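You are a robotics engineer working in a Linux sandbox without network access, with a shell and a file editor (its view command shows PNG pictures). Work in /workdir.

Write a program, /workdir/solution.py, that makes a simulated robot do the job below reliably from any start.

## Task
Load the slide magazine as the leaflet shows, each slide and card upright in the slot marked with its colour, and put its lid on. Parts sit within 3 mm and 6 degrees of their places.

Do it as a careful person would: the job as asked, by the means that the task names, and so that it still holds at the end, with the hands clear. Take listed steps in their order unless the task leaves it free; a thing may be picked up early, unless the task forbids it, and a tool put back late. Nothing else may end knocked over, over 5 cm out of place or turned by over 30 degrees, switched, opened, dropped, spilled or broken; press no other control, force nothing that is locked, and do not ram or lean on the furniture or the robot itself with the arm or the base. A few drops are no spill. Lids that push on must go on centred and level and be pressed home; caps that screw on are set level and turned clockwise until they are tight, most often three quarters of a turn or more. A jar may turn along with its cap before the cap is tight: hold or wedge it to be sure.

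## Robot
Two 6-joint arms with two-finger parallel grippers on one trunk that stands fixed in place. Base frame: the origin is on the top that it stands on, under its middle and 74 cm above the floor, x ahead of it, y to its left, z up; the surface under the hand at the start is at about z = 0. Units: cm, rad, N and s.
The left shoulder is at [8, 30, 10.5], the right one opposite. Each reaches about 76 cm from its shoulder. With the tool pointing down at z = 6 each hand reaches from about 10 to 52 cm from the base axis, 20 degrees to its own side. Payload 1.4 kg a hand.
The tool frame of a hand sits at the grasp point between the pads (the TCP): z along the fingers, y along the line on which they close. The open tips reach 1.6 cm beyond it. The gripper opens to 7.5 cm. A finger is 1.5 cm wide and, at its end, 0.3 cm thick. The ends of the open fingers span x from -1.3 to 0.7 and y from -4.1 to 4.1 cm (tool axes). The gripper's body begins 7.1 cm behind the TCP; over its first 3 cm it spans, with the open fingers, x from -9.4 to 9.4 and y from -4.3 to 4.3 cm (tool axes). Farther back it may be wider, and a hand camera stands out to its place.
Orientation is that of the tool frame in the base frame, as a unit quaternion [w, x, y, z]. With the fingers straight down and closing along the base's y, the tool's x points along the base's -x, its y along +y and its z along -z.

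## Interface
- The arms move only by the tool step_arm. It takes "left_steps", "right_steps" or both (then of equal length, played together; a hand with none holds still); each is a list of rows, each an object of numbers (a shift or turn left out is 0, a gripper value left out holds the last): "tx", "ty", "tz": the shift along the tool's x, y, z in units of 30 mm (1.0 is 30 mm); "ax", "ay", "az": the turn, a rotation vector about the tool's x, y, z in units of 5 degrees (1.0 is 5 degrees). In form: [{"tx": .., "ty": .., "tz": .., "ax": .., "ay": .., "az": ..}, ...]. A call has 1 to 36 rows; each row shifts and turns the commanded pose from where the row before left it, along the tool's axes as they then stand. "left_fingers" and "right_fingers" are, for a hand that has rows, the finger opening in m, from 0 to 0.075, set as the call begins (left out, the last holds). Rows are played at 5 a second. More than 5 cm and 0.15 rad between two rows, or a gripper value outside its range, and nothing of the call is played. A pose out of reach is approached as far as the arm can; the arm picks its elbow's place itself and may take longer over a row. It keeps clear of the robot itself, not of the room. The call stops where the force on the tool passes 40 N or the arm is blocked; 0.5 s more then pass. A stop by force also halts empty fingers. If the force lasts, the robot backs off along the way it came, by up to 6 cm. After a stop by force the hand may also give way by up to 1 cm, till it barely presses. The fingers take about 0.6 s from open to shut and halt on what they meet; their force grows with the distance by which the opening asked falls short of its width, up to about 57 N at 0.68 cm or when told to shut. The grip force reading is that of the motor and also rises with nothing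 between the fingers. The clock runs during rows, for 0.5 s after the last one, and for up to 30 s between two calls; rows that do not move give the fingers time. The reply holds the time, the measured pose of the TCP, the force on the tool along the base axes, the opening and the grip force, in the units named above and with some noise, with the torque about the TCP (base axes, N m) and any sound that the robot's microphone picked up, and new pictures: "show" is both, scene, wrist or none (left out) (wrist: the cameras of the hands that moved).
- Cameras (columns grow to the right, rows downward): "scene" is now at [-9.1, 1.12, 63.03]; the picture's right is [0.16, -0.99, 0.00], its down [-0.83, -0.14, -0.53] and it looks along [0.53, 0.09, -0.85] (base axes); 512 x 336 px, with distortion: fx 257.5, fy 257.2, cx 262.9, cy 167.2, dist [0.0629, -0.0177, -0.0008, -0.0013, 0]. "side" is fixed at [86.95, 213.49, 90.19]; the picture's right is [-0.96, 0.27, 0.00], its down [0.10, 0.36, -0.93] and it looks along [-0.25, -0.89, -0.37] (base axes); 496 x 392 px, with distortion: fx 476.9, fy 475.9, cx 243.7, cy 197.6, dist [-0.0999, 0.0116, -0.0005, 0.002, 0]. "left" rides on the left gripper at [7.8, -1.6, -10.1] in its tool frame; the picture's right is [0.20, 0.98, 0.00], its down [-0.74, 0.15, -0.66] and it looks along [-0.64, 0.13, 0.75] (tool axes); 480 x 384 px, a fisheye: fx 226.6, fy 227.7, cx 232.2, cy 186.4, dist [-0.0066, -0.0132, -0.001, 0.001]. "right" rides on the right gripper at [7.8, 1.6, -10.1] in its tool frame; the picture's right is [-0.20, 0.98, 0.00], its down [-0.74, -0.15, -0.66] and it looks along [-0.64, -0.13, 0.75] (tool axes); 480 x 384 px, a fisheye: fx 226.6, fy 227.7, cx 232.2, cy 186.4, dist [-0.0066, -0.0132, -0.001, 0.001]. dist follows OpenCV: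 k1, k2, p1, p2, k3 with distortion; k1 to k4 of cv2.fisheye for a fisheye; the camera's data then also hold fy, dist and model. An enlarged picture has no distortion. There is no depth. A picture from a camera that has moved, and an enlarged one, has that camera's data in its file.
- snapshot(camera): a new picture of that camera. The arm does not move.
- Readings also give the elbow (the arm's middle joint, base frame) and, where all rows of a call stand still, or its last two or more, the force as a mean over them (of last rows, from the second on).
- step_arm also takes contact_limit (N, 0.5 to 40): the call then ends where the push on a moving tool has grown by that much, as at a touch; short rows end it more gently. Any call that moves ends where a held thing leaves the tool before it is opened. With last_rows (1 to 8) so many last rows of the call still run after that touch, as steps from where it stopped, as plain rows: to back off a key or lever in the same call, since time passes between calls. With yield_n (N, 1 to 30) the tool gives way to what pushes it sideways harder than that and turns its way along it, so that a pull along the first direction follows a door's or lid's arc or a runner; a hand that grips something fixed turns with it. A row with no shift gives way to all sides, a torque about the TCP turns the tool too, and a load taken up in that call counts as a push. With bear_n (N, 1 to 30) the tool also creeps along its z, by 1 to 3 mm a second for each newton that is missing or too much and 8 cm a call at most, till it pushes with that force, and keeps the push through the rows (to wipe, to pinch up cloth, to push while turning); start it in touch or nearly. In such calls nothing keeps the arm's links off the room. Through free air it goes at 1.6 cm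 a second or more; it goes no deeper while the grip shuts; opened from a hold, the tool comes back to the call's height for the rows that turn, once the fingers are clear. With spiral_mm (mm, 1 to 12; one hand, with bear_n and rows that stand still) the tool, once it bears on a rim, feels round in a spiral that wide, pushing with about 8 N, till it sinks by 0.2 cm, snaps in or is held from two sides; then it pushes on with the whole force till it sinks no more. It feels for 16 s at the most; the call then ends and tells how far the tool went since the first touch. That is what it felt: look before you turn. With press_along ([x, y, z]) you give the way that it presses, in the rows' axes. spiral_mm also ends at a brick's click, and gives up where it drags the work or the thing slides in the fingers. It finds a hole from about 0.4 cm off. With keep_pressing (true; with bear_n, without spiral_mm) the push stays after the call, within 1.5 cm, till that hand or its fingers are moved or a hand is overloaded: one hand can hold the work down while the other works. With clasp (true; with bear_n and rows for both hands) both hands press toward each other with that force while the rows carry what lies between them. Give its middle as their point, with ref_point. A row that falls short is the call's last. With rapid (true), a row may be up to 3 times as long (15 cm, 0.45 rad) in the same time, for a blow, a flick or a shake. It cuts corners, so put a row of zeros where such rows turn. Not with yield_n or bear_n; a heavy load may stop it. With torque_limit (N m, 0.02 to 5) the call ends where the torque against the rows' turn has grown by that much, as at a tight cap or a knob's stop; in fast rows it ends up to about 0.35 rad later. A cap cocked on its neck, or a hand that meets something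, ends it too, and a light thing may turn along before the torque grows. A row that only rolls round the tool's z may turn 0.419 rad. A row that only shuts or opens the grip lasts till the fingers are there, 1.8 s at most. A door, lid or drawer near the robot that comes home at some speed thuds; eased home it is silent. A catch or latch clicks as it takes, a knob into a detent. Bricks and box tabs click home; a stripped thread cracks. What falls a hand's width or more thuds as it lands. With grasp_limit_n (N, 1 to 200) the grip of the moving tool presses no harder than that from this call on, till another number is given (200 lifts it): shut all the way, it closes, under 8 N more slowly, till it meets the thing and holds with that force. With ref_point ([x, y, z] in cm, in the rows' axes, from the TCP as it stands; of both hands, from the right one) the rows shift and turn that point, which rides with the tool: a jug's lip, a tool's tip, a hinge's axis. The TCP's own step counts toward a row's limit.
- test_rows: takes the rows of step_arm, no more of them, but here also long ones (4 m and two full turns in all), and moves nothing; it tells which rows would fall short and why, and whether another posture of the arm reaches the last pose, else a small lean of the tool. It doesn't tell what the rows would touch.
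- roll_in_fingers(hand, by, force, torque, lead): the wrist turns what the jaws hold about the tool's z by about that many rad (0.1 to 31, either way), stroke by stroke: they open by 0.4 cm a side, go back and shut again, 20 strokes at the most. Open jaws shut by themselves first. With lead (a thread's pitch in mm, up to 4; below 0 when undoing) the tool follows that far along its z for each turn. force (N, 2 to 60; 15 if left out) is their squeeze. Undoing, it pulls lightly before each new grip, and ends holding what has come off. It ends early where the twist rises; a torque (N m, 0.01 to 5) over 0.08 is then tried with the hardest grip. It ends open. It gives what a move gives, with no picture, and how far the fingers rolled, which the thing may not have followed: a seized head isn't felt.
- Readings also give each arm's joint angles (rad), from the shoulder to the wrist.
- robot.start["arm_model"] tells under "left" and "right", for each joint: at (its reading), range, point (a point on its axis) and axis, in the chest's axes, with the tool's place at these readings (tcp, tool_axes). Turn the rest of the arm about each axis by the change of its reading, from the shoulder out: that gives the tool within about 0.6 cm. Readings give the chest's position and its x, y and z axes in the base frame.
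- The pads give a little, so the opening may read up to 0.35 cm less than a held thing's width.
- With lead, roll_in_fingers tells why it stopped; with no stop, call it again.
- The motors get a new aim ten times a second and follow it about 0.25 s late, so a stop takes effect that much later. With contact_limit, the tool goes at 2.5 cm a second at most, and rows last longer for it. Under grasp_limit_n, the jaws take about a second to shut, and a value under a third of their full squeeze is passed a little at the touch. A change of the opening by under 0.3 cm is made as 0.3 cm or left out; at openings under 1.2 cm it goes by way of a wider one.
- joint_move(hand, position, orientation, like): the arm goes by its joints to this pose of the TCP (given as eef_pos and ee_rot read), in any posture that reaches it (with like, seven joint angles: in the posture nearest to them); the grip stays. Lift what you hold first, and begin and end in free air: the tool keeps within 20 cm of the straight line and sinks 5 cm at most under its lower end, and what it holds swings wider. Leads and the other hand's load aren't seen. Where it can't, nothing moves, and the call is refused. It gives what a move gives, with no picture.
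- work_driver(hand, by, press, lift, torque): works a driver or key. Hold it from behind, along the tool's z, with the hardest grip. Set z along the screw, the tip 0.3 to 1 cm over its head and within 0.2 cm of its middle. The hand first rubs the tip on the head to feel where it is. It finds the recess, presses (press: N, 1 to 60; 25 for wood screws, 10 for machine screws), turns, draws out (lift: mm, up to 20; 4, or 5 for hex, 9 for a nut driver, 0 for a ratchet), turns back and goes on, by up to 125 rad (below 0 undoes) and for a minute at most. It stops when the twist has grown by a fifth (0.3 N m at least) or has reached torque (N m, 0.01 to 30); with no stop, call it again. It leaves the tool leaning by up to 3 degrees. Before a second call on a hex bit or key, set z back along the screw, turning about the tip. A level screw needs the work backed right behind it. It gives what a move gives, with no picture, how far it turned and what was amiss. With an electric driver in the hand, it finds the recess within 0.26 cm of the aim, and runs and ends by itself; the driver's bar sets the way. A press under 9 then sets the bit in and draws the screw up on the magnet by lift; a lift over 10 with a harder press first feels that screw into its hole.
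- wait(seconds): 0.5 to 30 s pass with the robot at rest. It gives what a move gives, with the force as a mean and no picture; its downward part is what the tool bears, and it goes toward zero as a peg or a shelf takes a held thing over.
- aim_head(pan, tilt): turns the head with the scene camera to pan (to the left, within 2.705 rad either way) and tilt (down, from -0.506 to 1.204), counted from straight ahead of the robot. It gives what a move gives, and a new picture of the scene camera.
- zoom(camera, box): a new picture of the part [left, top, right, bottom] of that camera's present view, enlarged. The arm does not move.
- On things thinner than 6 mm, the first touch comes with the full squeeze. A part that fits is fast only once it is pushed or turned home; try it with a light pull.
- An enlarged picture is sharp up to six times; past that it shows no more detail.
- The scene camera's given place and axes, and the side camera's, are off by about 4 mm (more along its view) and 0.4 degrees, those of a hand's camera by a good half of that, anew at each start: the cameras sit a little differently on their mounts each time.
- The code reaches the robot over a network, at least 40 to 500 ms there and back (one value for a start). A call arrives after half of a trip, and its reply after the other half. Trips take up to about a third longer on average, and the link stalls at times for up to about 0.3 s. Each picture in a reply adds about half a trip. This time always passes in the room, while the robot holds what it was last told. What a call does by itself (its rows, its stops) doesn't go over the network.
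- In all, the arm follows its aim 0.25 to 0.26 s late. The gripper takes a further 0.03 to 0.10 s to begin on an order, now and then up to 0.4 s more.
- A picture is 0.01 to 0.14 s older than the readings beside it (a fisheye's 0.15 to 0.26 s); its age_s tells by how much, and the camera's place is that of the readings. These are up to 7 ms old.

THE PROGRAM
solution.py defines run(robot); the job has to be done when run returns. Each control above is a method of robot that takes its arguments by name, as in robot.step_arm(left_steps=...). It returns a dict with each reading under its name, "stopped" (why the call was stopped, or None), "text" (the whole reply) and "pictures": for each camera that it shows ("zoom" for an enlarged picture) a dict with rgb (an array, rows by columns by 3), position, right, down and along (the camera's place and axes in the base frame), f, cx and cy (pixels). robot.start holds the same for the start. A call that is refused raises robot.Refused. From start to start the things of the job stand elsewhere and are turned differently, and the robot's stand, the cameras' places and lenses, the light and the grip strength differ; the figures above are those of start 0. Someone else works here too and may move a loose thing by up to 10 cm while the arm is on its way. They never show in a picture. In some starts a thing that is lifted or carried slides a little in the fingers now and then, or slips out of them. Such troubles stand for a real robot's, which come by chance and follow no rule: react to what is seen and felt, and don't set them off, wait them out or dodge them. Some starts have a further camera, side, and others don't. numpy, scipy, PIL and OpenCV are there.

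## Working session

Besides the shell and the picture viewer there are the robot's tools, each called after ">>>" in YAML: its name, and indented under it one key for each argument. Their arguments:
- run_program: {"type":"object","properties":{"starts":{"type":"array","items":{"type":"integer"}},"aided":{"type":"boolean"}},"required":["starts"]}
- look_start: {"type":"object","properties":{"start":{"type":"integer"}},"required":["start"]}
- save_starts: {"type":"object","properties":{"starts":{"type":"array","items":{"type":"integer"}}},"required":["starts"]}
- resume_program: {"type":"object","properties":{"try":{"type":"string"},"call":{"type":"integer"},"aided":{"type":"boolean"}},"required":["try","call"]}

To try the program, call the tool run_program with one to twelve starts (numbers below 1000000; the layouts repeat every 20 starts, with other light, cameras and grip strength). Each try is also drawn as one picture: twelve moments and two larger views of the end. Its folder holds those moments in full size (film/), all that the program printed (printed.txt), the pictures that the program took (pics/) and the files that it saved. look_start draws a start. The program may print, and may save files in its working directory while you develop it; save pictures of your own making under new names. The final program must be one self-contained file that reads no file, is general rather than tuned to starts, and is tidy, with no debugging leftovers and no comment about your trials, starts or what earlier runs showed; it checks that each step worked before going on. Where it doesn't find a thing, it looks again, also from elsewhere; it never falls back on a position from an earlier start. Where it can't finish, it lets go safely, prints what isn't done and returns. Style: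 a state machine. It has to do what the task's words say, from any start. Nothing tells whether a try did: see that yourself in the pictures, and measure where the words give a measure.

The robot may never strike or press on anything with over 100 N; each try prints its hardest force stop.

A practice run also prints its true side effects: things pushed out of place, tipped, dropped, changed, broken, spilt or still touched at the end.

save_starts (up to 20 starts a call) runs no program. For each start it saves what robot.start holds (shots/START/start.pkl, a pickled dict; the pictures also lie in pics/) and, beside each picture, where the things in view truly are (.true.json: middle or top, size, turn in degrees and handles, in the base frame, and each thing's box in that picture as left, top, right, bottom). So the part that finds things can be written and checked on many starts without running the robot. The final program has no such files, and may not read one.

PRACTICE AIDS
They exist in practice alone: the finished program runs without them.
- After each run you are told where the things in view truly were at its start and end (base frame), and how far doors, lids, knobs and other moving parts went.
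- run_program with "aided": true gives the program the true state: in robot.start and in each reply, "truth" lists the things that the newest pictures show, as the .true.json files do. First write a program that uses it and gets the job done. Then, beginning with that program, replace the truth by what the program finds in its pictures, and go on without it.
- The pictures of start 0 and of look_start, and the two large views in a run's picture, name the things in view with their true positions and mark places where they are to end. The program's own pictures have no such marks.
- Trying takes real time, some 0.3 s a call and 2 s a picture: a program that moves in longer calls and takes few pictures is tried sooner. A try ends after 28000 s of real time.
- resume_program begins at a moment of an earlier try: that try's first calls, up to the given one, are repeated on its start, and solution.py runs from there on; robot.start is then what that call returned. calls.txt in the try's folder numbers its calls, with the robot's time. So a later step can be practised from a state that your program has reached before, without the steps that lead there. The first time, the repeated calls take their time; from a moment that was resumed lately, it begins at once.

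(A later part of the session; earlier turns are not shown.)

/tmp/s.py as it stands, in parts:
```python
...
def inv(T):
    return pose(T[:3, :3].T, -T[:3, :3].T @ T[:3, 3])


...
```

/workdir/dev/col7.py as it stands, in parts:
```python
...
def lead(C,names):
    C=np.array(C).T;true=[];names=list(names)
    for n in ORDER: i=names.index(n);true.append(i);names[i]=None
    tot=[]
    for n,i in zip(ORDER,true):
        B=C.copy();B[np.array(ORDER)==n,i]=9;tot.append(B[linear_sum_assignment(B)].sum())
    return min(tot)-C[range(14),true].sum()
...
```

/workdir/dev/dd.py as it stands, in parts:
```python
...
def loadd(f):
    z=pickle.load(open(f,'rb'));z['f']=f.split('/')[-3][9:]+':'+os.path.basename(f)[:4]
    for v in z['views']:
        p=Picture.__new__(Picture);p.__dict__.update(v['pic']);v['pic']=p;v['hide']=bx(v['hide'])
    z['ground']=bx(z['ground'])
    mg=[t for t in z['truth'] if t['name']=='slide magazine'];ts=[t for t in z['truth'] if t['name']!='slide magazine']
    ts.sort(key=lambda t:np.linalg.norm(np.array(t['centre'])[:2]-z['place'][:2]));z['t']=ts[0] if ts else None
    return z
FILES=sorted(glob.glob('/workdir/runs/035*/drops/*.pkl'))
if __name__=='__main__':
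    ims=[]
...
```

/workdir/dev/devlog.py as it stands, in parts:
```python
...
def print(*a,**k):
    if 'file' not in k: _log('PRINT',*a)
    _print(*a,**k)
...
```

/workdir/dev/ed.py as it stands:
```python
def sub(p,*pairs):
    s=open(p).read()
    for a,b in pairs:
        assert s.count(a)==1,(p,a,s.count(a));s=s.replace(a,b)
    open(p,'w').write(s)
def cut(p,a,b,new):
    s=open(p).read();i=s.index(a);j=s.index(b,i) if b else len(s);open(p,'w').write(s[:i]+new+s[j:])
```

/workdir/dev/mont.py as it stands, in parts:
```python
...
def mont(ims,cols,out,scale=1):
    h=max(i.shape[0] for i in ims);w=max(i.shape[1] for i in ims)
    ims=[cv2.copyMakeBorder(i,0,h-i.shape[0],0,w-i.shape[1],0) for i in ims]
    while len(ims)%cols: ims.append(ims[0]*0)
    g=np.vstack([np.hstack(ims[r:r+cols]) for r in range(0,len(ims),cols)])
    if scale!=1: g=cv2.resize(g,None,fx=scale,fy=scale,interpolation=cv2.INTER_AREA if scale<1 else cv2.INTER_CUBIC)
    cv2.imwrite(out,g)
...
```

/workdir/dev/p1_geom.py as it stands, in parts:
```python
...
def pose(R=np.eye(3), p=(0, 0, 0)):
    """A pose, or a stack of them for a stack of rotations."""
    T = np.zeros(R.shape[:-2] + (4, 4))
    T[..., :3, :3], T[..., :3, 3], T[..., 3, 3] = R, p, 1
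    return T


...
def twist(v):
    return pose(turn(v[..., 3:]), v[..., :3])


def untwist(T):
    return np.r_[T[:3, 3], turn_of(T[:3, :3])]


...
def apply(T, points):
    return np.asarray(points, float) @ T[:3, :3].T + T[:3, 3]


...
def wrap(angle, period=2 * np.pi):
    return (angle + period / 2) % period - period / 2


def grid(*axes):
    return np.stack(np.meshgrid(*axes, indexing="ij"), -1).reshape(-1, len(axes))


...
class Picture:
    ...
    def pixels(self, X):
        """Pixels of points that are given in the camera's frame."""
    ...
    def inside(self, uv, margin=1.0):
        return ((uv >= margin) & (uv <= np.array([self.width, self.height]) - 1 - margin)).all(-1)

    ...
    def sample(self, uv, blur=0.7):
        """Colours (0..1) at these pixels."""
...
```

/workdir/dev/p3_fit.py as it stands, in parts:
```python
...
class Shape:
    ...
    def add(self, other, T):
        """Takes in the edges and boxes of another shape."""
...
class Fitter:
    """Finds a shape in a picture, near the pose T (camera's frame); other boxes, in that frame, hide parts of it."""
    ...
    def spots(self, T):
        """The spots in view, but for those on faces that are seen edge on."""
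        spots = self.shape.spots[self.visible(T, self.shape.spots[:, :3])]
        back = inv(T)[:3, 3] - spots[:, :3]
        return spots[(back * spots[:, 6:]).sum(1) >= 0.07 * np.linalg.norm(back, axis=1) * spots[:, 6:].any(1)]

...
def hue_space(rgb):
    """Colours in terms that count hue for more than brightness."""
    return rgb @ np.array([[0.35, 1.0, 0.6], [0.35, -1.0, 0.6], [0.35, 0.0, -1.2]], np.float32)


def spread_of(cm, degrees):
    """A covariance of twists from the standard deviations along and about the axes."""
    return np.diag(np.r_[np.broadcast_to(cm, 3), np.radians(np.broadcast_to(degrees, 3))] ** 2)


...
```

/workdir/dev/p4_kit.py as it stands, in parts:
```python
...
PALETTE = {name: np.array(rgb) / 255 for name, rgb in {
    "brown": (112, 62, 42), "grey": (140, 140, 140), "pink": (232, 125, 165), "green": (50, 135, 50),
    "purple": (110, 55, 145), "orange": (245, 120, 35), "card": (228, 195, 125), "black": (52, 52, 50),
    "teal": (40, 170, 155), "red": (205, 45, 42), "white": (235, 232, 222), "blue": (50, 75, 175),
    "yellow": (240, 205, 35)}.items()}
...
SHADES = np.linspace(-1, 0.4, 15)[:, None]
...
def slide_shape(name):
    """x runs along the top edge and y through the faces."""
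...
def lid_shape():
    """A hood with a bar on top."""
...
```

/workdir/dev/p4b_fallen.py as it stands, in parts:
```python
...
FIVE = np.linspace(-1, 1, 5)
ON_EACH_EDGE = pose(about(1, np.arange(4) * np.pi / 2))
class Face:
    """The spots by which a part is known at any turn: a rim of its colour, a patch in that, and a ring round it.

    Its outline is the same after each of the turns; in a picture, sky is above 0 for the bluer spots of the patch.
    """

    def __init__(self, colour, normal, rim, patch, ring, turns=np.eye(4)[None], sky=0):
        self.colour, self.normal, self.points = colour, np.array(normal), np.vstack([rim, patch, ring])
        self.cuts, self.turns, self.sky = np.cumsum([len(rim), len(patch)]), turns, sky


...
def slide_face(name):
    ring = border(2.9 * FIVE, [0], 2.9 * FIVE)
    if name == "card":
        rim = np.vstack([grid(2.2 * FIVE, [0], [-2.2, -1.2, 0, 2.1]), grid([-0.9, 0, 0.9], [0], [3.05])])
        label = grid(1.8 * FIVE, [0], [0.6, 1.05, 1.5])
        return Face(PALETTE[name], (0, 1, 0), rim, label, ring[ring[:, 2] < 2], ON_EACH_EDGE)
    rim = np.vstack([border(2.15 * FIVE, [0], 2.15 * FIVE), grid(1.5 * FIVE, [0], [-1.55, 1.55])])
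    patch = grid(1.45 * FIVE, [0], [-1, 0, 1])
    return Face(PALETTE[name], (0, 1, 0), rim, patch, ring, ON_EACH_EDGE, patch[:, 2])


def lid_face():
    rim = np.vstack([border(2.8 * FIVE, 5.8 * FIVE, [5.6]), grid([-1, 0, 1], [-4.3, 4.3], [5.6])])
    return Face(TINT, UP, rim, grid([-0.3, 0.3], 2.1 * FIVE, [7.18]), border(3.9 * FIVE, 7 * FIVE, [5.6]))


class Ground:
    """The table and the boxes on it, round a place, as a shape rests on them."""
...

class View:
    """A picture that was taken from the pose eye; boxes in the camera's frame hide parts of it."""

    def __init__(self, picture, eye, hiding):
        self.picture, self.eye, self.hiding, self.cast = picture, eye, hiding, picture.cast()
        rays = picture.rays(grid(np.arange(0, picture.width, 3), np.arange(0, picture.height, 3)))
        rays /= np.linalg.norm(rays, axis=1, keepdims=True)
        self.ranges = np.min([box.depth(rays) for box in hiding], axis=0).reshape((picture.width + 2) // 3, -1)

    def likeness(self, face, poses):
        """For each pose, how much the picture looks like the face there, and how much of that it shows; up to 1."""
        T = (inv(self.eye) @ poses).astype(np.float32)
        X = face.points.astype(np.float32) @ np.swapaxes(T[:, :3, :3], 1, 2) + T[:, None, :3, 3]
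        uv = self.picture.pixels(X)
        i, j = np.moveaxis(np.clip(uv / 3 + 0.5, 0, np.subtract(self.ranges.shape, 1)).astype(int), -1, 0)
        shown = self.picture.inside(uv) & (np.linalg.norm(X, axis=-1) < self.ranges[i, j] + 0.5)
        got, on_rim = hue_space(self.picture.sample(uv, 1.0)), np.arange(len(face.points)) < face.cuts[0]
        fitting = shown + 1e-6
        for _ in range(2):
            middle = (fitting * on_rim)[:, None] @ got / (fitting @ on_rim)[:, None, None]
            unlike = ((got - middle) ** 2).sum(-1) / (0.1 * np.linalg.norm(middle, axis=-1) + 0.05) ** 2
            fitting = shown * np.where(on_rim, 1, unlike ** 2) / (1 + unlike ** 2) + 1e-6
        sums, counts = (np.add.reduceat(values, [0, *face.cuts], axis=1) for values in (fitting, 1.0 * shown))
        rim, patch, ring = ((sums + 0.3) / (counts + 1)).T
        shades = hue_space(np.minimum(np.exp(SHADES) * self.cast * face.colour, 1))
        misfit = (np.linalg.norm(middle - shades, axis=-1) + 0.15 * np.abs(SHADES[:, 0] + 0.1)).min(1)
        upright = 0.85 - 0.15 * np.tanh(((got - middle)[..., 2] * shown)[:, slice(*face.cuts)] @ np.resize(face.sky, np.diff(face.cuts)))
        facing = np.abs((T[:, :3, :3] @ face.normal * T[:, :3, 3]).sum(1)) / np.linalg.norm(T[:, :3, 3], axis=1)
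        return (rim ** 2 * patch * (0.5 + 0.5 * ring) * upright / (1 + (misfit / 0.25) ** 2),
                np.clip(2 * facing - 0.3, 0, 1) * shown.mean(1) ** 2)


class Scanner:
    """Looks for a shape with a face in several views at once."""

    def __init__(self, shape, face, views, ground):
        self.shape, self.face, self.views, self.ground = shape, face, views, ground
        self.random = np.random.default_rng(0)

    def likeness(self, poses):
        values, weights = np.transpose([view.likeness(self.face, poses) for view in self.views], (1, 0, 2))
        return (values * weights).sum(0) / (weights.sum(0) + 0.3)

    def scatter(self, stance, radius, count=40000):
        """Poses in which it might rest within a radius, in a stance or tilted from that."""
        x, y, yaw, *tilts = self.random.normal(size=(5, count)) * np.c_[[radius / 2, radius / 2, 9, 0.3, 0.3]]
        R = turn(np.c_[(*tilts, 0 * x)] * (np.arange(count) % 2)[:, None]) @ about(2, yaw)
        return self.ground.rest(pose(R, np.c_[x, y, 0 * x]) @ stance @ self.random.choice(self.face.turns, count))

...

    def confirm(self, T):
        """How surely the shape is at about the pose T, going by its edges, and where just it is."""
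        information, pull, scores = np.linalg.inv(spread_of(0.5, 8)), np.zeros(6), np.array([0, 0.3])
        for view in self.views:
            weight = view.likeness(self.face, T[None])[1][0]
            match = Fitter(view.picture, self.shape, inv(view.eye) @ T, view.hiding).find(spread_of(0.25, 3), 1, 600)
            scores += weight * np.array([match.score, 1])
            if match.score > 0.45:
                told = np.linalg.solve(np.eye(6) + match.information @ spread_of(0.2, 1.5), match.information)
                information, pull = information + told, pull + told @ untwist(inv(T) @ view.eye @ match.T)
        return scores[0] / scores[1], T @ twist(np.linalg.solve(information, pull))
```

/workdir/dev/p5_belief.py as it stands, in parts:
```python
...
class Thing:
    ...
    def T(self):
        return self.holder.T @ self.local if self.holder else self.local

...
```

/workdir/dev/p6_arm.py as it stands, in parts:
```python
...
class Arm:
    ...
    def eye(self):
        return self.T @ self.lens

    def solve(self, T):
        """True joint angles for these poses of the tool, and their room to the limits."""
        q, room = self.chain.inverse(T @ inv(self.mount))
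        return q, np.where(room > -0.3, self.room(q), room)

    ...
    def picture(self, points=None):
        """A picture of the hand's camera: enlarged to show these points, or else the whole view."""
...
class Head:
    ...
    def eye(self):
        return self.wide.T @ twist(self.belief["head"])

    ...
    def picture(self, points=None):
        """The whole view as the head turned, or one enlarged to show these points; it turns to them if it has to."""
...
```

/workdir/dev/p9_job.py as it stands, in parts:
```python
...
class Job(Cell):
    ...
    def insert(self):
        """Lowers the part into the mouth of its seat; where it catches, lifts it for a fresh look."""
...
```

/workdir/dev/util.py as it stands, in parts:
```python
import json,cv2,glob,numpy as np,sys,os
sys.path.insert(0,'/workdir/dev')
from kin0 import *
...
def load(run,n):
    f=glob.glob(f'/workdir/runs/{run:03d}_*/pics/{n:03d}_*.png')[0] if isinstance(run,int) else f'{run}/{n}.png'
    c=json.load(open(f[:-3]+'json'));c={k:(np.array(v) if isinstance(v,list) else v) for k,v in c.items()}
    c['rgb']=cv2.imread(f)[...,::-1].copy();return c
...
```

View /workdir/v/a.png

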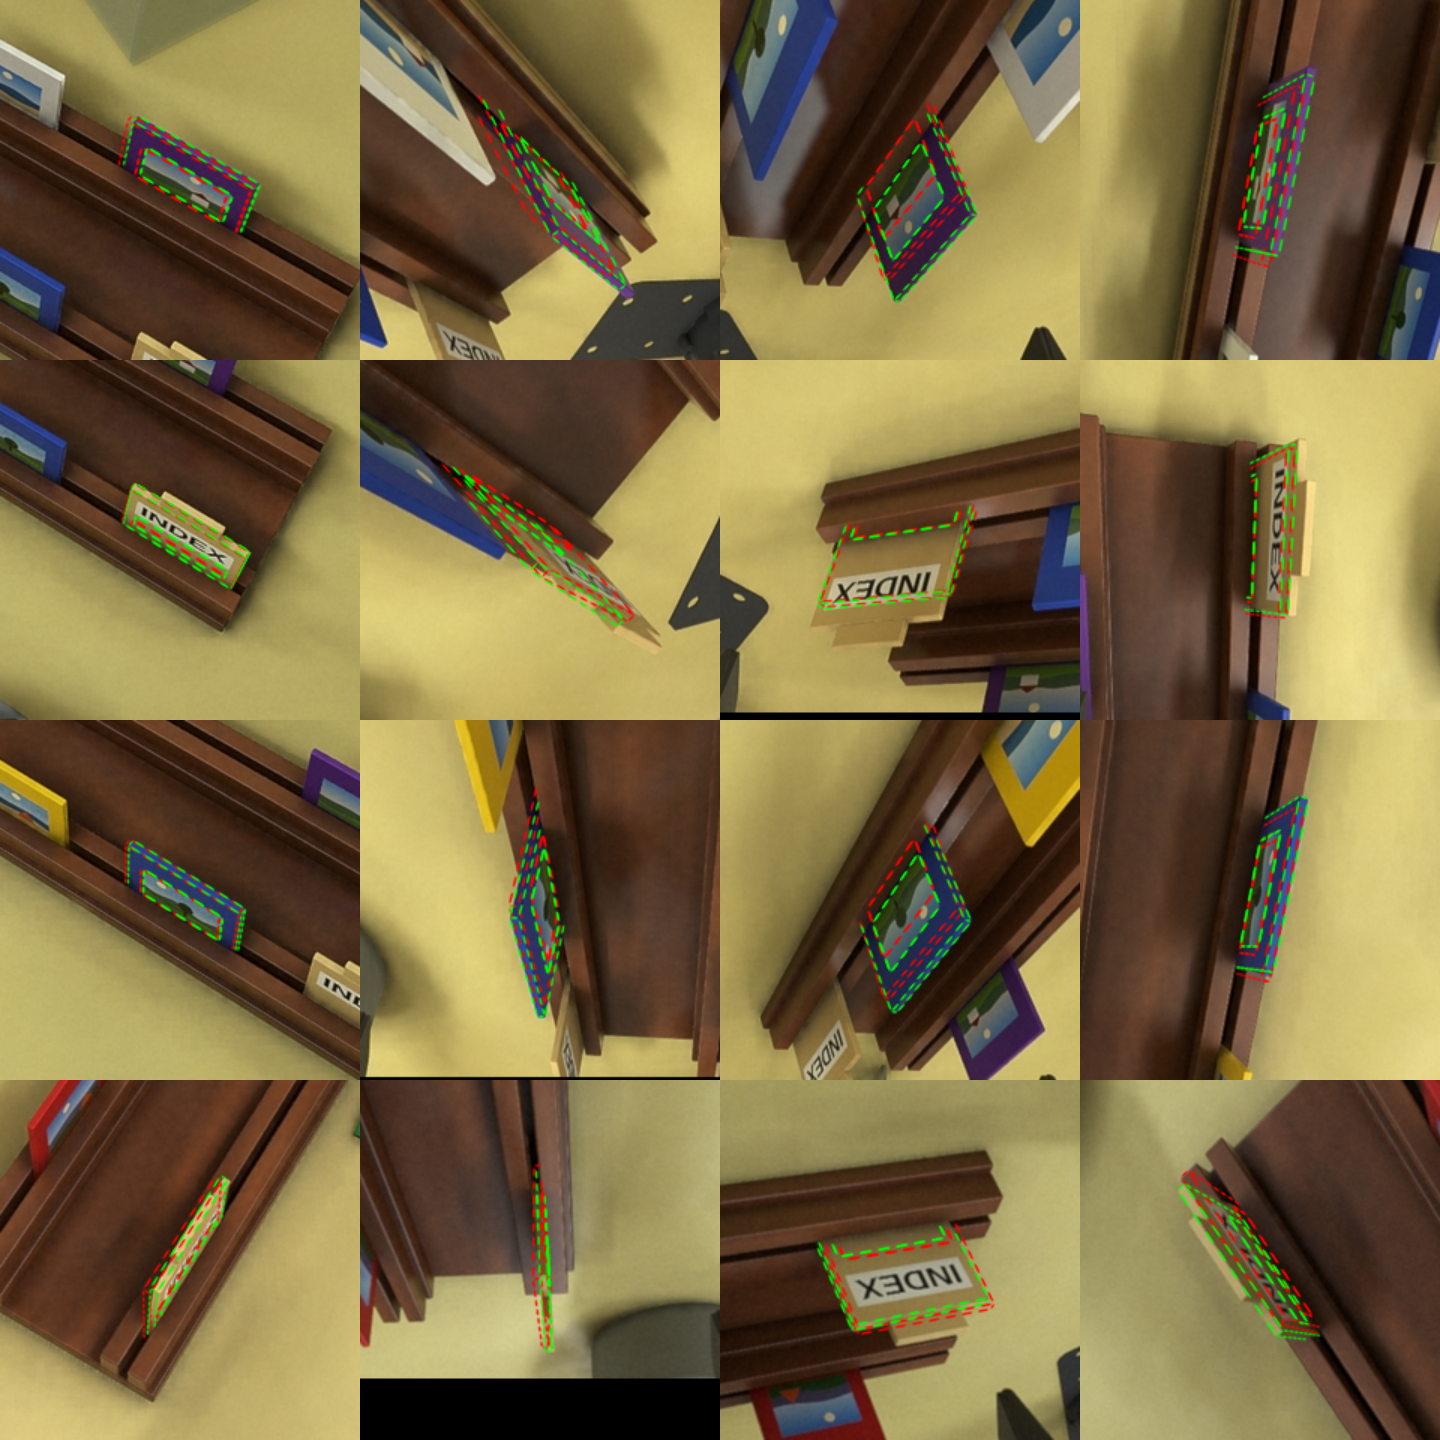

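```bash
cd /workdir/runs; awk '/^\[(16[0-9]|17[0-3]|22[0-9]|23[0-4]) /' 035_start415/log.txt | grep -v nudge | cut -c1-170 | head -60
```

```text
[160 454s] SEARCH left purple op=2.47
[161 454s]   #113   magazine s=0.84 c=0.96 n=186 d=[ 0.   -0.    0.   -0.01  0.14 -0.03] sd=[0.03 0.03 0.03] x2=1
[161 454s]   #114 W magazine s=0.84 c=0.96 n=186 d=[ 0.01 -0.    0.   -0.01  0.12 -0.06] sd=[1.2  1.2  0.03] x2=0
[162 454s]   #115   rack     s=0.71 c=0.91 n=360 d=[-0.03 -0.04 -0.   -0.03 -0.06 -0.15] sd=[0.12 0.11 0.03] x2=0
[162 454s]   #116 W rack     s=0.71 c=0.91 n=360 d=[-0.03 -0.04 -0.   -0.04 -0.06 -0.15] sd=[1.21 1.21 0.03] x2=0
[163 454s]   #117   rack     s=0.75 c=0.86 n=250 d=[ 0.    0.    0.01 -0.08 -0.07  0.08] sd=[0.04 0.03 0.03] x2=1
[163 454s]   #118 W rack     s=0.75 c=0.86 n=250 d=[ 0.    0.01  0.   -0.08 -0.07  0.1 ] sd=[1.2  1.2  0.03] x2=0
[164 454s]   #119   lid      s=0.61 c=0.98 n=133 d=[-0.    0.    0.01 -0.04  0.05  0.  ] sd=[0.03 0.03 0.03] x2=0
[164 454s]   #120 W lid      s=0.61 c=0.98 n=133 d=[-0.    0.    0.01 -0.04  0.05  0.01] sd=[1.2  1.2  0.04] x2=0
[164 454s] RETRIEVE left purple op=2.47
[165 454s]   #121   rack     s=0.55 c=0.89 n=241 d=[-0.01 -0.   -0.   -0.02  0.07  0.03] sd=[0.04 0.04 0.03] x2=0
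[165 454s]   #122   lid      s=0.64 c=0.00 n=23 d=[ 0.   -0.    0.    0.01  0.01 -0.  ] sd=[0.03 0.03 0.03] x2=0
[165 454s]     route 0.0s len 2.31/2.31 floor [11.1  2.7] 2.7 things 4.4
[167 473s]     creep [-0.04  0.16 -0.05]
[167 473s]   #123   rack     s=0.35 c=0.81 n=161 d=[ 0.51  0.01  0.18  0.18 -0.24 -0.06] sd=[0.12 0.12 0.07] x2=21
[167 473s]   #124   lid      s=0.34 c=0.00 n=27 d=[-0.4  -0.25  0.28 -0.28  0.13 -0.19] sd=[0.14 0.13 0.11] x2=15
[167 473s]     route 0.0s len 1.62/1.62 floor [2.4 3.1] 2.2 things 4.2
[169 479s]   #125   rack     s=0.23 c=0.84 n=181 d=[ 0.44  0.36  0.25  0.41 -0.37  0.16] sd=[0.13 0.11 0.08] x2=22
[169 479s]   #126   lid      s=0.43 c=-0.00 n=40 d=[-0.32 -0.05  0.   -0.    0.12 -0.19] sd=[0.15 0.12 0.11] x2=5
[169 479s]     route 0.0s len 2.70/2.70 floor [2.7 4.6] 2.0 things 4.2
[171 489s]   #127   rack     s=0.32 c=0.79 n=173 d=[ 0.11 -0.25  0.04 -0.26 -0.06 -0.17] sd=[0.11 0.13 0.06] x2=5
[171 489s]   #128   lid      s=0.41 c=0.74 n=38 d=[-0.15 -0.12  0.04 -0.09  0.01 -0.02] sd=[0.13 0.13 0.09] x2=3
[171 489s]     route 0.0s len 1.13/1.13 floor [4.6 0.4] 0.4 things 2.3
[173 494s]   #129   rack     s=0.40 c=0.83 n=198 d=[ 0.33  0.06  0.3  -0.03 -0.57 -0.1 ] sd=[0.1  0.13 0.07] x2=21
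[173 494s]   #130   lid      s=0.49 c=0.00 n=29 d=[-0.18 -0.06  0.06 -0.02  0.04 -0.07] sd=[0.12 0.12 0.11] x2=3
[173 494s]     route 0.0s len 1.86/1.86 floor [ 0.2 11.1] 0.2 things 2.3
[220 634s]     route 0.0s len 1.76/1.76 floor [ 0.3 11.1] 0.3 things 1.8
[221 641s] SEARCH left card op=2.51
[222 641s]   #172   magazine s=0.84 c=0.96 n=186 d=[ 0.   -0.    0.   -0.02  0.14 -0.02] sd=[0.03 0.03 0.03] x2=1
[222 641s]   #173 W magazine s=0.84 c=0.96 n=186 d=[ 0.01 -0.    0.   -0.01  0.12 -0.05] sd=[1.2  1.2  0.03] x2=0
[223 641s]   #174   rack     s=0.69 c=0.92 n=339 d=[ 0.01  0.01 -0.01 -0.03 -0.08 -0.01] sd=[0.11 0.11 0.03] x2=0
[223 641s]   #175 W rack     s=0.69 c=0.92 n=339 d=[ 0.01  0.01 -0.01 -0.03 -0.08 -0.01] sd=[1.2  1.2  0.04] x2=0
[224 641s]   #176   rack     s=0.75 c=0.85 n=231 d=[ 0.    0.01  0.   -0.08 -0.06 -0.16] sd=[0.04 0.03 0.03] x2=1
[224 641s]   #177 W rack     s=0.75 c=0.85 n=231 d=[ 0.01  0.01  0.   -0.06 -0.07 -0.19] sd=[1.2  1.2  0.03] x2=0
[225 641s]   #178   lid      s=0.61 c=0.98 n=133 d=[ 0.    0.    0.   -0.03  0.06 -0.  ] sd=[0.03 0.03 0.03] x2=0
[225 641s]   #179 W lid      s=0.61 c=0.98 n=133 d=[ 0.    0.    0.   -0.03  0.06 -0.  ] sd=[1.2  1.2  0.03] x2=0
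[225 641s] RETRIEVE left card op=2.51
[226 641s]   #180   rack     s=0.47 c=0.92 n=191 d=[-0.02  0.01 -0.   -0.    0.06  0.04] sd=[0.04 0.04 0.03] x2=0
[226 641s]     route 0.0s len 2.45/2.45 floor [11.1  1.2] 1.2 things 4.4
[228 661s]     creep [-0.03  0.16 -0.07]
[228 661s]   #181   rack     s=0.31 c=0.89 n=120 d=[ 0.38  0.16  0.33  0.34 -0.28 -0.12] sd=[0.1  0.11 0.1 ] x2=19
[228 661s]     route 0.0s len 2.26/2.22 floor [1.  3.9] 1.0 things 3.9
[230 668s]   #182   rack     s=0.32 c=0.87 n=126 d=[ 0.29  0.31  0.27  0.45 -0.57  0.17] sd=[0.11 0.1  0.08] x2=20
[230 668s]     route 0.0s len 1.92/1.92 floor [3.7 4. ] 1.5 things 1.5
[232 675s]   #183   rack     s=0.43 c=0.82 n=139 d=[ 0.07 -0.14  0.02 -0.06  0.02  0.14] sd=[0.1  0.11 0.06] x2=3
[232 675s]     route 0.0s len 1.59/1.59 floor [4.1 3.4] 3.4 things 5.0
[234 682s]   #184   rack     s=0.42 c=0.84 n=148 d=[ 0.16  0.01  0.02  0.05 -0.11 -0.23] sd=[0.09 0.11 0.06] x2=3
[234 682s]     route 0.0s len 1.65/1.65 floor [ 3.5 11.1] 3.5 things 5.1
```

```bash
cd /workdir/dev; cat ed.py; cat > /tmp/e.py <<'E'
import sys;sys.path.insert(0,'/workdir/dev')
s=open('p4b_fallen.py').read()
a=s.index('    def confirm(self, T):')
s=s[:a]+'''    def confirm(self, T):
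        """How surely the shape is at about the pose T, and where just it is; the views may be a little askew."""
        information, pull, merits = np.linalg.inv(spread_of(0.5, 8)), np.zeros(6), [np.array([0, 0.3])]
        for view in self.views:
            match = Fitter(view.picture, self.shape, inv(view.eye) @ T, view.hiding).find(spread_of(0.3, 3), 1, 600)
            (value,), (weight,) = view.likeness(self.face, view.eye @ match.T[None])
            merits.append([weight * value * match.score, weight])
            if match.score > 0.45:
                told = np.linalg.solve(np.eye(6) + match.information @ spread_of(0.2, 1.5), match.information)
                information, pull = information + told, pull + told @ untwist(inv(T) @ view.eye @ match.T)
        return np.divide(*np.sum(merits, axis=0)), T @ twist(np.linalg.solve(information, pull))

    def best(self, poses):
        return max(map(self.confirm, poses), key=lambda find: find[0])

    def find(self, stances, berths, radius):
        """How surely the shape rests within a radius, in one of its stances or berths, and its pose."""
        leads = [lead for stance in stances for lead in self.leads(self.scatter(stance, radius), 6)]
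        leads = sorted(leads, key=lambda lead: -lead[0])[:5] + list(self.leads(berths, 2) if len(berths) else ())
        return self.best(self.best([T for _, T in leads])[1] @ self.face.turns)
'''
s=s.replace('''        upright = 0.85 - 0.15 * np.tanh(((got - middle)[..., 2] * shown)[:, slice(*face.cuts)] @ np.resize(face.sky, np.diff(face.cuts)))
''','''        upright = 0.85 - 0.15 * np.tanh(((got - middle)[..., 2] * shown) @ face.sky)
''')
s=s.replace('''        self.cuts, self.turns, self.sky = np.cumsum([len(rim), len(patch)]), turns, sky
''','''        self.cuts, self.turns, self.sky = np.cumsum([len(rim), len(patch)]), turns, np.zeros(len(self.points))
        self.sky[slice(*self.cuts)] = sky
''')
s=s.replace("self.ranges[i, j] + 0.5)","self.ranges[i, j] + 0.3)")
open('p4b_fallen.py','w').write(s)
E
python3 /tmp/e.py; cat > ev.py <<'E'
"""ev.py k n [filter]: scan the collected drops"""
from dd import *
def scan(z,nv=4):
    name=z['name'];lid=name=='lid';shape=lid_shape() if lid else slide_shape(name);face=lid_face() if lid else slide_face(name)
    views=[View(v['pic'],v['eye'],v['hide']) for v in z['views'][:nv]]
    S=Scanner(shape,face,views,Ground(z['place'],z['ground'],shape));K=Lid if lid else Slide
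    P=np.array([T@B for n,T in z['holders'] for B in K.berths.get(n,()) if np.linalg.norm((T@B)[:3,3]-z['place'])<14])
    return S,S.find(K.stances,P,11)
def centre(z,T): return apply(T,[0,0,{'lid':3.6,'card':.45}.get(z['name'],0)])
if __name__=='__main__':
    k,n=int(sys.argv[1]),int(sys.argv[2]);res={}
    for f in FILES[k::n]:
        z=loadd(f)
        if len(sys.argv)>3 and not any(a in z['f']+z['name'] for a in sys.argv[3:]): continue
        t0=time.time();S,(u,T)=scan(z);t=z['t'];e=centre(z,T)-t['centre'];tilt=np.degrees(np.arccos(T[2,2]))
        far=np.linalg.norm(np.array(t['centre'])[:2]-z['place'][:2]);ok=np.linalg.norm(e)<2.7
        dy=wrap(np.degrees(np.arctan2(T[1,0],T[0,0]))-t['yaw'],180)
        print(f"{z['f']} {z['name']:6s} far {far:2.0f} {'ok ' if ok else 'BAD'} {u:.2f} e={np.linalg.norm(e[:2]):.1f} {e[2]:.1f} tilt {tilt:.0f}/{t['tilt']} dyaw {dy:.0f} {time.time()-t0:.0f}s",flush=True)
        pickle.dump((u,T),open(f"/tmp/ev_{z['f']}.pkl",'wb'))
E
cat > eva.sh <<'E'
#!/bin/bash
cd /workdir/dev; export OMP_NUM_THREADS=1; python3 ev.py 0 2 "$@" > /tmp/e0.txt 2>&1 & python3 ev.py 1 2 "$@" > /tmp/e1.txt 2>&1; wait; sort /tmp/e0.txt /tmp/e1.txt > /tmp/e.txt
E
chmod +x eva.sh; ./eva.sh; awk '{ split($10,a,"/"); d=a[1]-a[2]; if ($5=="BAD" || $6<0.2 || $2=="lid" || d>12 || d<-12 || $12>15 || $12<-15) print }' /tmp/e.txt; grep -c " ok " /tmp/e.txt
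```

```text
def sub(p,*pairs):
    s=open(p).read()
    for a,b in pairs:
        assert s.count(a)==1,(p,a,s.count(a));s=s.replace(a,b)
    open(p,'w').write(s)
def cut(p,a,b,new):
    s=open(p).read();i=s.index(a);j=s.index(b,i) if b else len(s);open(p,'w').write(s[:i]+new+s[j:])
201:0118 pink   far  1 BAD 0.23 e=6.6 -4.3 tilt 90/0 dyaw 0 14s
201:0145 green  far  8 ok  0.13 e=0.6 0.3 tilt 94/90 dyaw 38 15s
201:0174 purple far 18 BAD 0.15 e=26.5 0.7 tilt 0/90 dyaw 2 14s
201:0263 black  far 19 BAD 0.07 e=20.3 4.3 tilt 1/90 dyaw -42 13s
201:0291 teal   far 20 BAD 0.07 e=8.4 0.1 tilt 174/21 dyaw 19 12s
201:0460 lid    far  6 ok  0.39 e=0.2 0.2 tilt 1/0 dyaw 0 11s
201:0494 lid    far  6 ok  0.17 e=0.3 0.1 tilt 90/90 dyaw 1 11s
302:0142 green  far  3 BAD 0.02 e=14.6 0.0 tilt 101/76 dyaw -68 4s
302:0287 teal   far 11 BAD 0.17 e=18.5 -1.8 tilt 89/119 dyaw -6 14s
302:0345 white  far  4 BAD 0.14 e=16.5 -2.7 tilt 98/18 dyaw -4 11s
302:0412 yellow far  1 ok  0.15 e=0.9 -0.2 tilt 170/0 dyaw 5 14s
302:0439 card   far  6 ok  0.19 e=0.8 0.6 tilt 87/90 dyaw 3 13s
302:0467 lid    far  1 ok  0.37 e=0.4 -0.2 tilt 1/0 dyaw -0 12s
302:0503 lid    far  8 ok  0.32 e=0.1 -0.1 tilt 1/0 dyaw -1 12s
302:0538 lid    far  4 ok  0.32 e=0.4 -0.2 tilt 1/0 dyaw -1 11s
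302:0574 lid    far  0 ok  0.37 e=0.5 -0.2 tilt 1/0 dyaw -0 11s
302:0607 lid    far  4 ok  0.26 e=0.2 -0.1 tilt 90/90 dyaw -86 10s
415:0086 grey   far  5 ok  0.19 e=1.5 -0.1 tilt 91/90 dyaw 1 14s
415:0173 purple far  1 ok  0.09 e=1.5 0.8 tilt 7/0 dyaw 0 14s
415:0234 card   far  1 BAD 0.06 e=3.7 -2.0 tilt 98/0 dyaw -0 13s
415:0321 red    far  5 BAD 0.20 e=6.8 -0.4 tilt 90/90 dyaw 0 12s
415:0350 white  far 17 BAD 0.07 e=13.0 1.8 tilt 4/107 dyaw -56 10s
415:0382 blue   far  1 ok  0.05 e=1.4 0.4 tilt 2/0 dyaw 0 10s
415:0471 lid    far  7 ok  0.30 e=1.5 0.1 tilt 8/9 dyaw 1 9s
415:0506 lid    far 11 ok  0.22 e=1.4 0.2 tilt 91/90 dyaw 55 10s
415:0541 lid    far 17 BAD 0.06 e=19.3 0.6 tilt 86/124 dyaw 65 11s
617:0083 grey   far 18 BAD 0.28 e=11.7 -1.1 tilt 90/65 dyaw -72 15s
617:0197 orange far 15 BAD 0.19 e=28.9 -0.2 tilt 87/90 dyaw 74 12s
617:0224 card   far  3 ok  0.15 e=1.1 -0.1 tilt 4/4 dyaw -0 14s
617:0283 teal   far 16 BAD 0.19 e=20.5 -0.0 tilt 91/90 dyaw 62 13s
617:0456 lid    far  1 ok  0.41 e=1.8 -0.1 tilt 0/0 dyaw -1 10s
617:0490 lid    far  0 ok  0.38 e=1.7 -0.0 tilt 0/0 dyaw -1 11s
617:0524 lid    far  9 BAD 0.13 e=12.6 1.4 tilt 110/90 dyaw -0 10s
713:0087 grey   far  4 ok  0.14 e=1.8 1.7 tilt 51/64 dyaw 34 15s
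713:0468 lid    far  8 ok  0.14 e=2.2 -0.1 tilt 91/90 dyaw -30 11s
69
```

```bash
cd /workdir/dev; cat > ev3.py <<'E'
from ev import *
import inspect
src=open('p4b_fallen.py').read();src=src[src.index('class View'):src.index('class Scanner')].replace("        return (rim ** 2","        self.f=dict(rim=rim,patch=patch,ring=ring,up=upright,mis=misfit,facing=facing,shown=shown.mean(1));self.uv=uv[0];self.fit=fitting[0];self.sh=shown[0]\n        return (rim ** 2")
exec(src);ims=[]
for f in FILES:
    z=loadd(f)
    if z['f'] not in sys.argv: continue
    name=z['name'];lid=name=='lid';shape=lid_shape() if lid else slide_shape(name);face=lid_face() if lid else slide_face(name)
    u,T=pickle.load(open(f"/tmp/ev_{z['f']}.pkl",'rb'));print(z['f'],name,round(u,2))
    for v in z['views'][:4]:
        v=View(v['pic'],v['eye'],v['hide']);F=Fitter(v.picture,shape,inv(v.eye)@T,v.hiding);m=F.find(spread_of(.3,3),1,600);r=v.likeness(face,v.eye@m.T[None])
        print('    s',round(m.score,2),np.round(r,2).ravel(),{k:round(float(x[0]),2) for k,x in v.f.items()})
        im=v.picture.rgb[...,::-1].copy();im=cv2.resize(im,None,fx=2,fy=2)
        for p,ft,sh in zip(v.uv,v.fit,v.sh):
            if sh: cv2.circle(im,tuple((p*2+.5).astype(int).tolist()),2,(0,int(255*ft),int(255-255*ft)),-1)
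        uv=(v.picture.pixels(apply(F.T,[0,0,3.6*lid]))*2).astype(int);h=400 if lid else 180
        im=cv2.copyMakeBorder(im,900,900,900,900,0);ims.append(cv2.resize(im[uv[1]+900-h:uv[1]+900+h,uv[0]+900-h:uv[0]+900+h],(320,320)))
mont(ims,4,'/workdir/v/a.png',1)
E
python3 ev3.py 415:0173 415:0382 302:0412 713:0468 201:0494
```

```text
201:0494 lid 0.17
    s 0.7 [0.25 0.5 ] {'rim': 0.64, 'patch': 0.93, 'ring': 0.71, 'up': 0.85, 'mis': 0.08, 'facing': 0.4, 'shown': 1.0}
    s 0.82 [0.24 0.08] {'rim': 0.63, 'patch': 0.9, 'ring': 0.73, 'up': 0.85, 'mis': 0.09, 'facing': 0.19, 'shown': 1.0}
    s 0.8 [0.3 0.8] {'rim': 0.67, 'patch': 0.93, 'ring': 0.87, 'up': 0.85, 'mis': 0.08, 'facing': 0.77, 'shown': 0.9}
    s 0.89 [0.31 0.  ] {'rim': 0.79, 'patch': 0.88, 'ring': 0.42, 'up': 0.85, 'mis': 0.07, 'facing': 0.03, 'shown': 0.9}
302:0412 yellow 0.15
    s 0.69 [0.31 0.03] {'rim': 0.84, 'patch': 0.5, 'ring': 0.85, 'up': 1.0, 'mis': 0.06, 'facing': 0.18, 'shown': 0.75}
    s 0.52 [0.03 0.17] {'rim': 0.23, 'patch': 0.73, 'ring': 0.8, 'up': 1.0, 'mis': 0.1, 'facing': 0.27, 'shown': 0.82}
    s 0.52 [0.43 0.54] {'rim': 0.76, 'patch': 0.89, 'ring': 0.93, 'up': 1.0, 'mis': 0.1, 'facing': 0.65, 'shown': 0.74}
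    s 0.57 [0.31 0.18] {'rim': 0.74, 'patch': 0.63, 'ring': 0.84, 'up': 1.0, 'mis': 0.04, 'facing': 0.31, 'shown': 0.75}
415:0173 purple 0.09
    s 0.59 [0.02 0.66] {'rim': 0.17, 'patch': 0.94, 'ring': 0.94, 'up': 0.97, 'mis': 0.16, 'facing': 0.52, 'shown': 0.95}
    s 0.56 [0.02 0.  ] {'rim': 0.31, 'patch': 0.5, 'ring': 0.86, 'up': 0.9, 'mis': 0.24, 'facing': 0.13, 'shown': 0.98}
    s 0.65 [0.1  0.76] {'rim': 0.42, 'patch': 0.94, 'ring': 0.94, 'up': 0.97, 'mis': 0.2, 'facing': 0.61, 'shown': 0.91}
    s 0.86 [0.01 0.  ] {'rim': 0.97, 'patch': 0.02, 'ring': 0.43, 'up': 0.85, 'mis': 0.1, 'facing': 0.01, 'shown': 1.0}
415:0382 blue 0.05
    s 0.84 [0.11 0.25] {'rim': 0.49, 'patch': 0.65, 'ring': 0.85, 'up': 0.99, 'mis': 0.14, 'facing': 0.33, 'shown': 0.82}
    s 0.86 [0.02 0.14] {'rim': 0.2, 'patch': 0.71, 'ring': 0.92, 'up': 0.99, 'mis': 0.21, 'facing': 0.23, 'shown': 0.91}
    s 0.8 [0.06 0.68] {'rim': 0.35, 'patch': 0.93, 'ring': 0.94, 'up': 0.99, 'mis': 0.21, 'facing': 0.56, 'shown': 0.91}
    s 0.91 [0.05 0.16] {'rim': 0.34, 'patch': 0.66, 'ring': 0.94, 'up': 0.99, 'mis': 0.18, 'facing': 0.25, 'shown': 0.89}
713:0468 lid 0.14
    s 0.82 [0.11 0.16] {'rim': 0.55, 'patch': 0.91, 'ring': 0.79, 'up': 0.85, 'mis': 0.23, 'facing': 0.23, 'shown': 0.98}
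    s 0.82 [0.26 0.65] {'rim': 0.74, 'patch': 0.76, 'ring': 0.57, 'up': 0.85, 'mis': 0.06, 'facing': 0.59, 'shown': 0.85}
    s 0.79 [0.11 0.48] {'rim': 0.61, 'patch': 0.8, 'ring': 0.81, 'up': 0.85, 'mis': 0.25, 'facing': 0.4, 'shown': 0.98}
    s 0.84 [0.19 0.83] {'rim': 0.66, 'patch': 0.64, 'ring': 0.65, 'up': 0.85, 'mis': 0.05, 'facing': 0.58, 'shown': 0.98}
```

View /workdir/v/a.png

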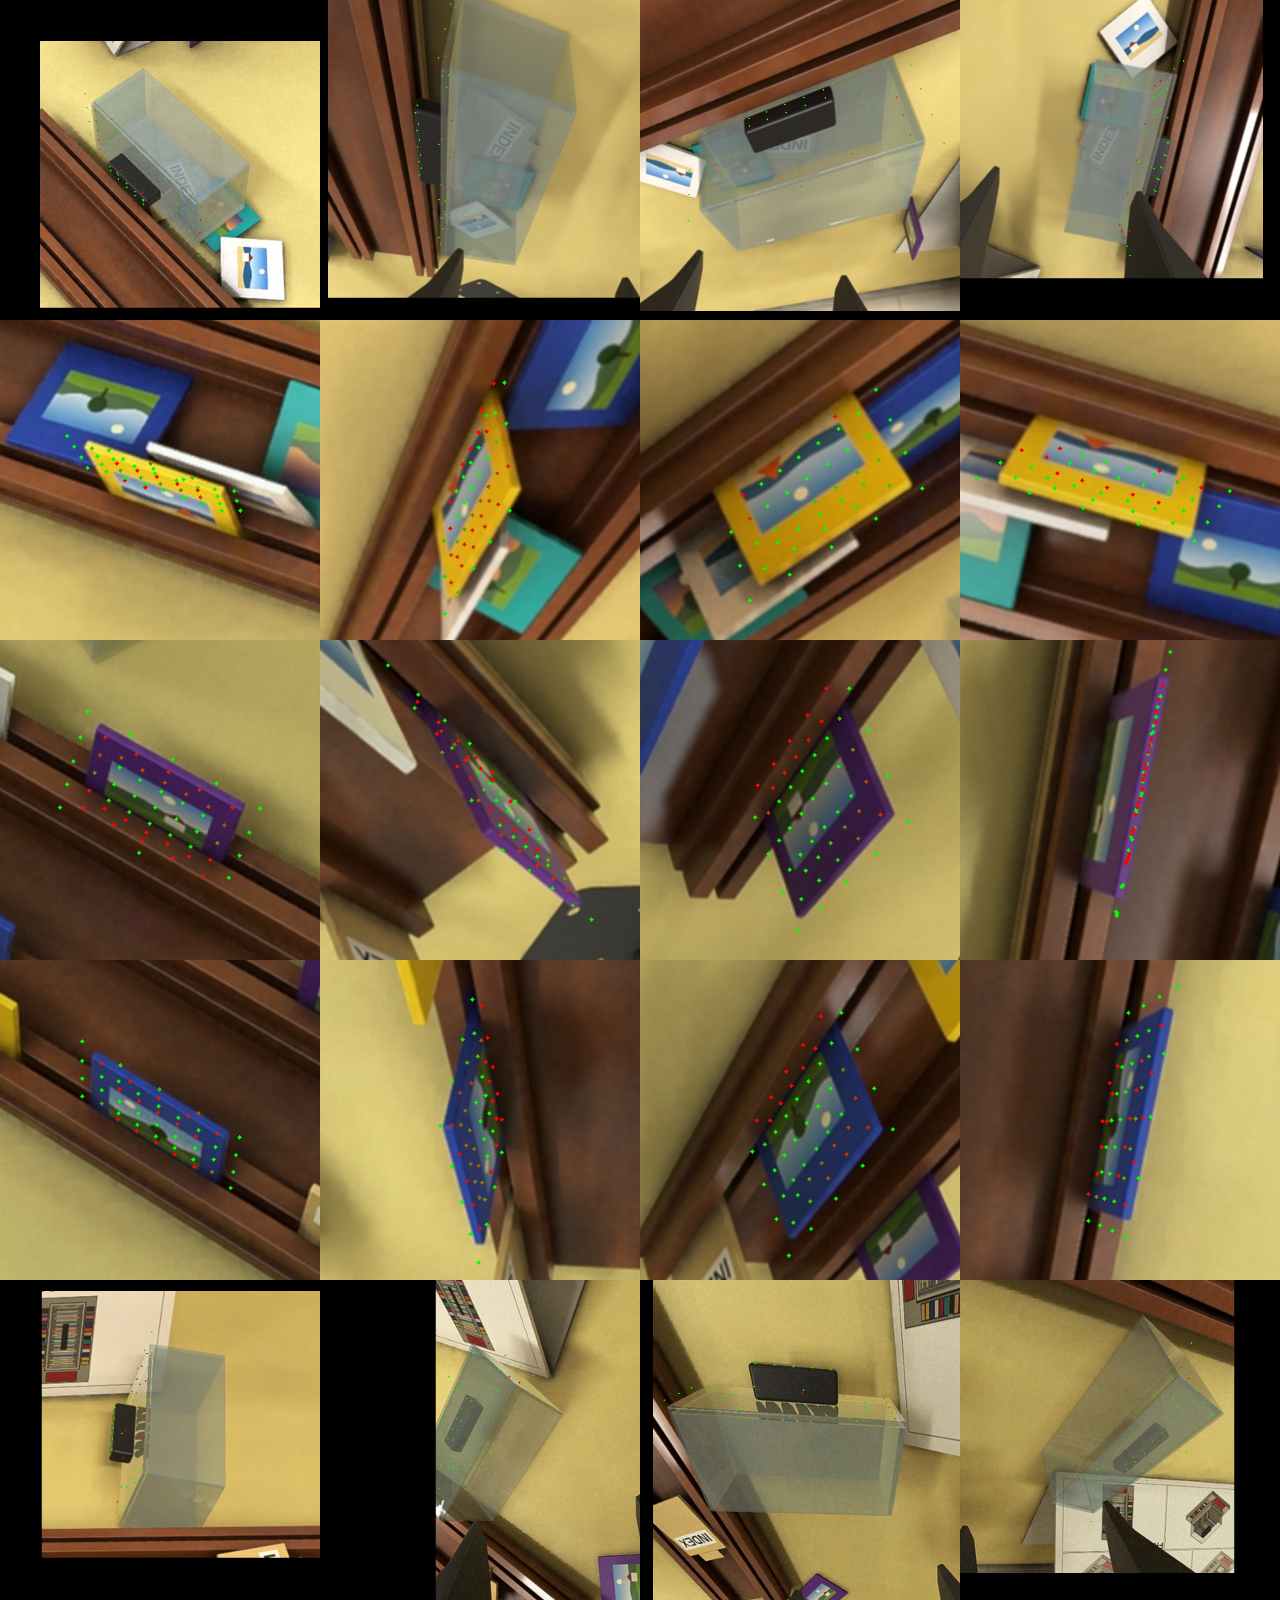

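```bash
cd /workdir/dev; cat > /tmp/e.py <<'E'
import sys;sys.path.insert(0,'/workdir/dev')
from ed import *
cut('p4b_fallen.py','    def likeness(self, face, poses):','class Scanner','''    def spots(self, face, poses):
        """The face's spots in the camera's frame, for each pose."""
        T = (inv(self.eye) @ poses).astype(np.float32)
        return face.points.astype(np.float32) @ np.swapaxes(T[:, :3, :3], 1, 2) + T[:, None, :3, 3]

    def shown(self, face, poses):
        """For each pose, which spots are in view, and how well the face as a whole is, up to 1."""
        X, back = self.spots(face, poses), self.eye[:3, 3] - poses[:, :3, 3]
        uv = self.picture.pixels(X)
        i, j = np.moveaxis(np.clip(uv / 3 + 0.5, 0, np.subtract(self.ranges.shape, 1)).astype(int), -1, 0)
        shown = self.picture.inside(uv) & (np.linalg.norm(X, axis=-1) < self.ranges[i, j] + 0.3)
        facing = np.abs((poses[:, :3, :3] @ face.normal * back).sum(1)) / np.linalg.norm(back, axis=1)
        return shown, np.clip(2 * facing - 0.3, 0, 1) * shown.mean(1) ** 2

    def likeness(self, face, poses, shown):
        """For each pose, how much the spots that are shown look like the face's, up to 1."""
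        got = hue_space(self.picture.sample(self.picture.pixels(self.spots(face, poses)), 1.0))
        shades = hue_space(np.minimum(np.exp(SHADES) * self.cast * face.colour, 1))
        on_rim = np.arange(len(face.points)) < face.cuts[0]
        fitting = shown / (1 + (((got - np.median(shades, axis=0)) ** 2).sum(-1) / 0.04) ** 2) + 1e-9
        for _ in range(2):
            middle = (fitting * on_rim)[:, None] @ got / (fitting @ on_rim)[:, None, None]
            unlike = ((got - middle) ** 2).sum(-1) / (0.1 * np.linalg.norm(middle, axis=-1) + 0.05) ** 2
            fitting = shown * np.where(on_rim, 1, unlike ** 2) / (1 + unlike ** 2) + 1e-9
        sums, counts = (np.add.reduceat(values, [0, *face.cuts], axis=1) for values in (fitting, 1.0 * shown))
        rim, patch, ring = ((sums + 0.3) / (counts + 1)).T
        misfit = (np.linalg.norm(middle - shades, axis=-1) + 0.1 * np.abs(SHADES[:, 0] + 0.1)).min(1)
        upright = 0.85 + 0.15 * np.tanh(np.diff(got[:, face.pairs, 2])[..., 0] * shown[:, face.pairs].all(2)).sum(1) / 5
        return rim ** 2 * patch * (0.5 + 0.5 * ring) * upright / (1 + (misfit / 0.2) ** 2)


''')
sub('p4b_fallen.py',('''        values, weights = np.transpose([view.likeness(self.face, poses) for view in self.views], (1, 0, 2))
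        return (values * weights).sum(0) / (weights.sum(0) + 0.3)
''','''        total, weights = 0, 0.3
        for view in self.views:
            shown, weight = view.shown(self.face, poses)
            total, weights = total + weight * view.likeness(self.face, poses, shown), weights + weight
        return total / weights
'''),('''            (value,), (weight,) = view.likeness(self.face, view.eye @ match.T[None])
            merits.append([weight * value * match.score, weight])
''','''            shown, (weight,) = view.shown(self.face, T[None])
            merits.append([weight * match.score * view.likeness(self.face, view.eye @ match.T[None], shown)[0], weight])
'''),('''        leads = sorted(leads, key=lambda lead: -lead[0])[:5] + list(self.leads(berths, 2) if len(berths) else ())
        return self.best(self.best([T for _, T in leads])[1] @ self.face.turns)
''','''        leads = [T for _, T in sorted(leads, key=lambda lead: -lead[0])[:5]]
        leads += list(berths[np.argsort(-self.likeness(berths))[:4]]) if len(berths) else []
        return max(map(self.confirm, max(leads, key=lambda T: self.confirm(T)[0]) @ self.face.turns), key=lambda find: find[0])
'''),('''    def best(self, poses):
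        return max(map(self.confirm, poses), key=lambda find: find[0])

''',''),('''turns=np.eye(4)[None], sky=0):''','''turns=np.eye(4)[None], pairs=np.zeros((0, 2), int)):'''),
('''        self.cuts, self.turns, self.sky = np.cumsum([len(rim), len(patch)]), turns, np.zeros(len(self.points))
        self.sky[slice(*self.cuts)] = sky
''','''        self.cuts, self.turns, self.pairs = np.cumsum([len(rim), len(patch)]), turns, len(rim) + pairs
'''),('''in a picture, sky is above 0 for the bluer spots of the patch.''','''of each of the pairs of spots in the patch, the first is bluer.'''),
('''    patch = grid(1.45 * FIVE, [0], [-1, 0, 1])
    return Face(PALETTE[name], (0, 1, 0), rim, patch, ring, ON_EACH_EDGE, patch[:, 2])
''','''    patch = grid(1.45 * FIVE, [0], [0.9, 0, -0.9])
    return Face(PALETTE[name], (0, 1, 0), rim, patch, ring, ON_EACH_EDGE, np.arange(15).reshape(5, 3)[:, ::2])
'''))
sub('p4b_fallen.py',("np.tanh(np.diff(got[:, face.pairs, 2])[..., 0] * shown[:, face.pairs].all(2)).sum(1) / 5","np.tanh((np.diff(got[:, face.pairs, 2])[..., 0] * shown[:, face.pairs].all(2)).sum(1))"))
E
python3 /tmp/e.py; cat > evs.sh <<'E'
awk '{ split($10,a,"/"); d=a[1]-a[2]; if ($5=="BAD" || $6<0.2 || d>12 || d<-12 || ($2!="lid" && ($12>15 || $12<-15))) print }' /tmp/e.txt; grep -c " ok " /tmp/e.txt
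E
./eva.sh; bash evs.sh
```

```text
Still running in the background as job /tmp/bash_jobs.1000/eeea461b81e7 (pid 4387).
```

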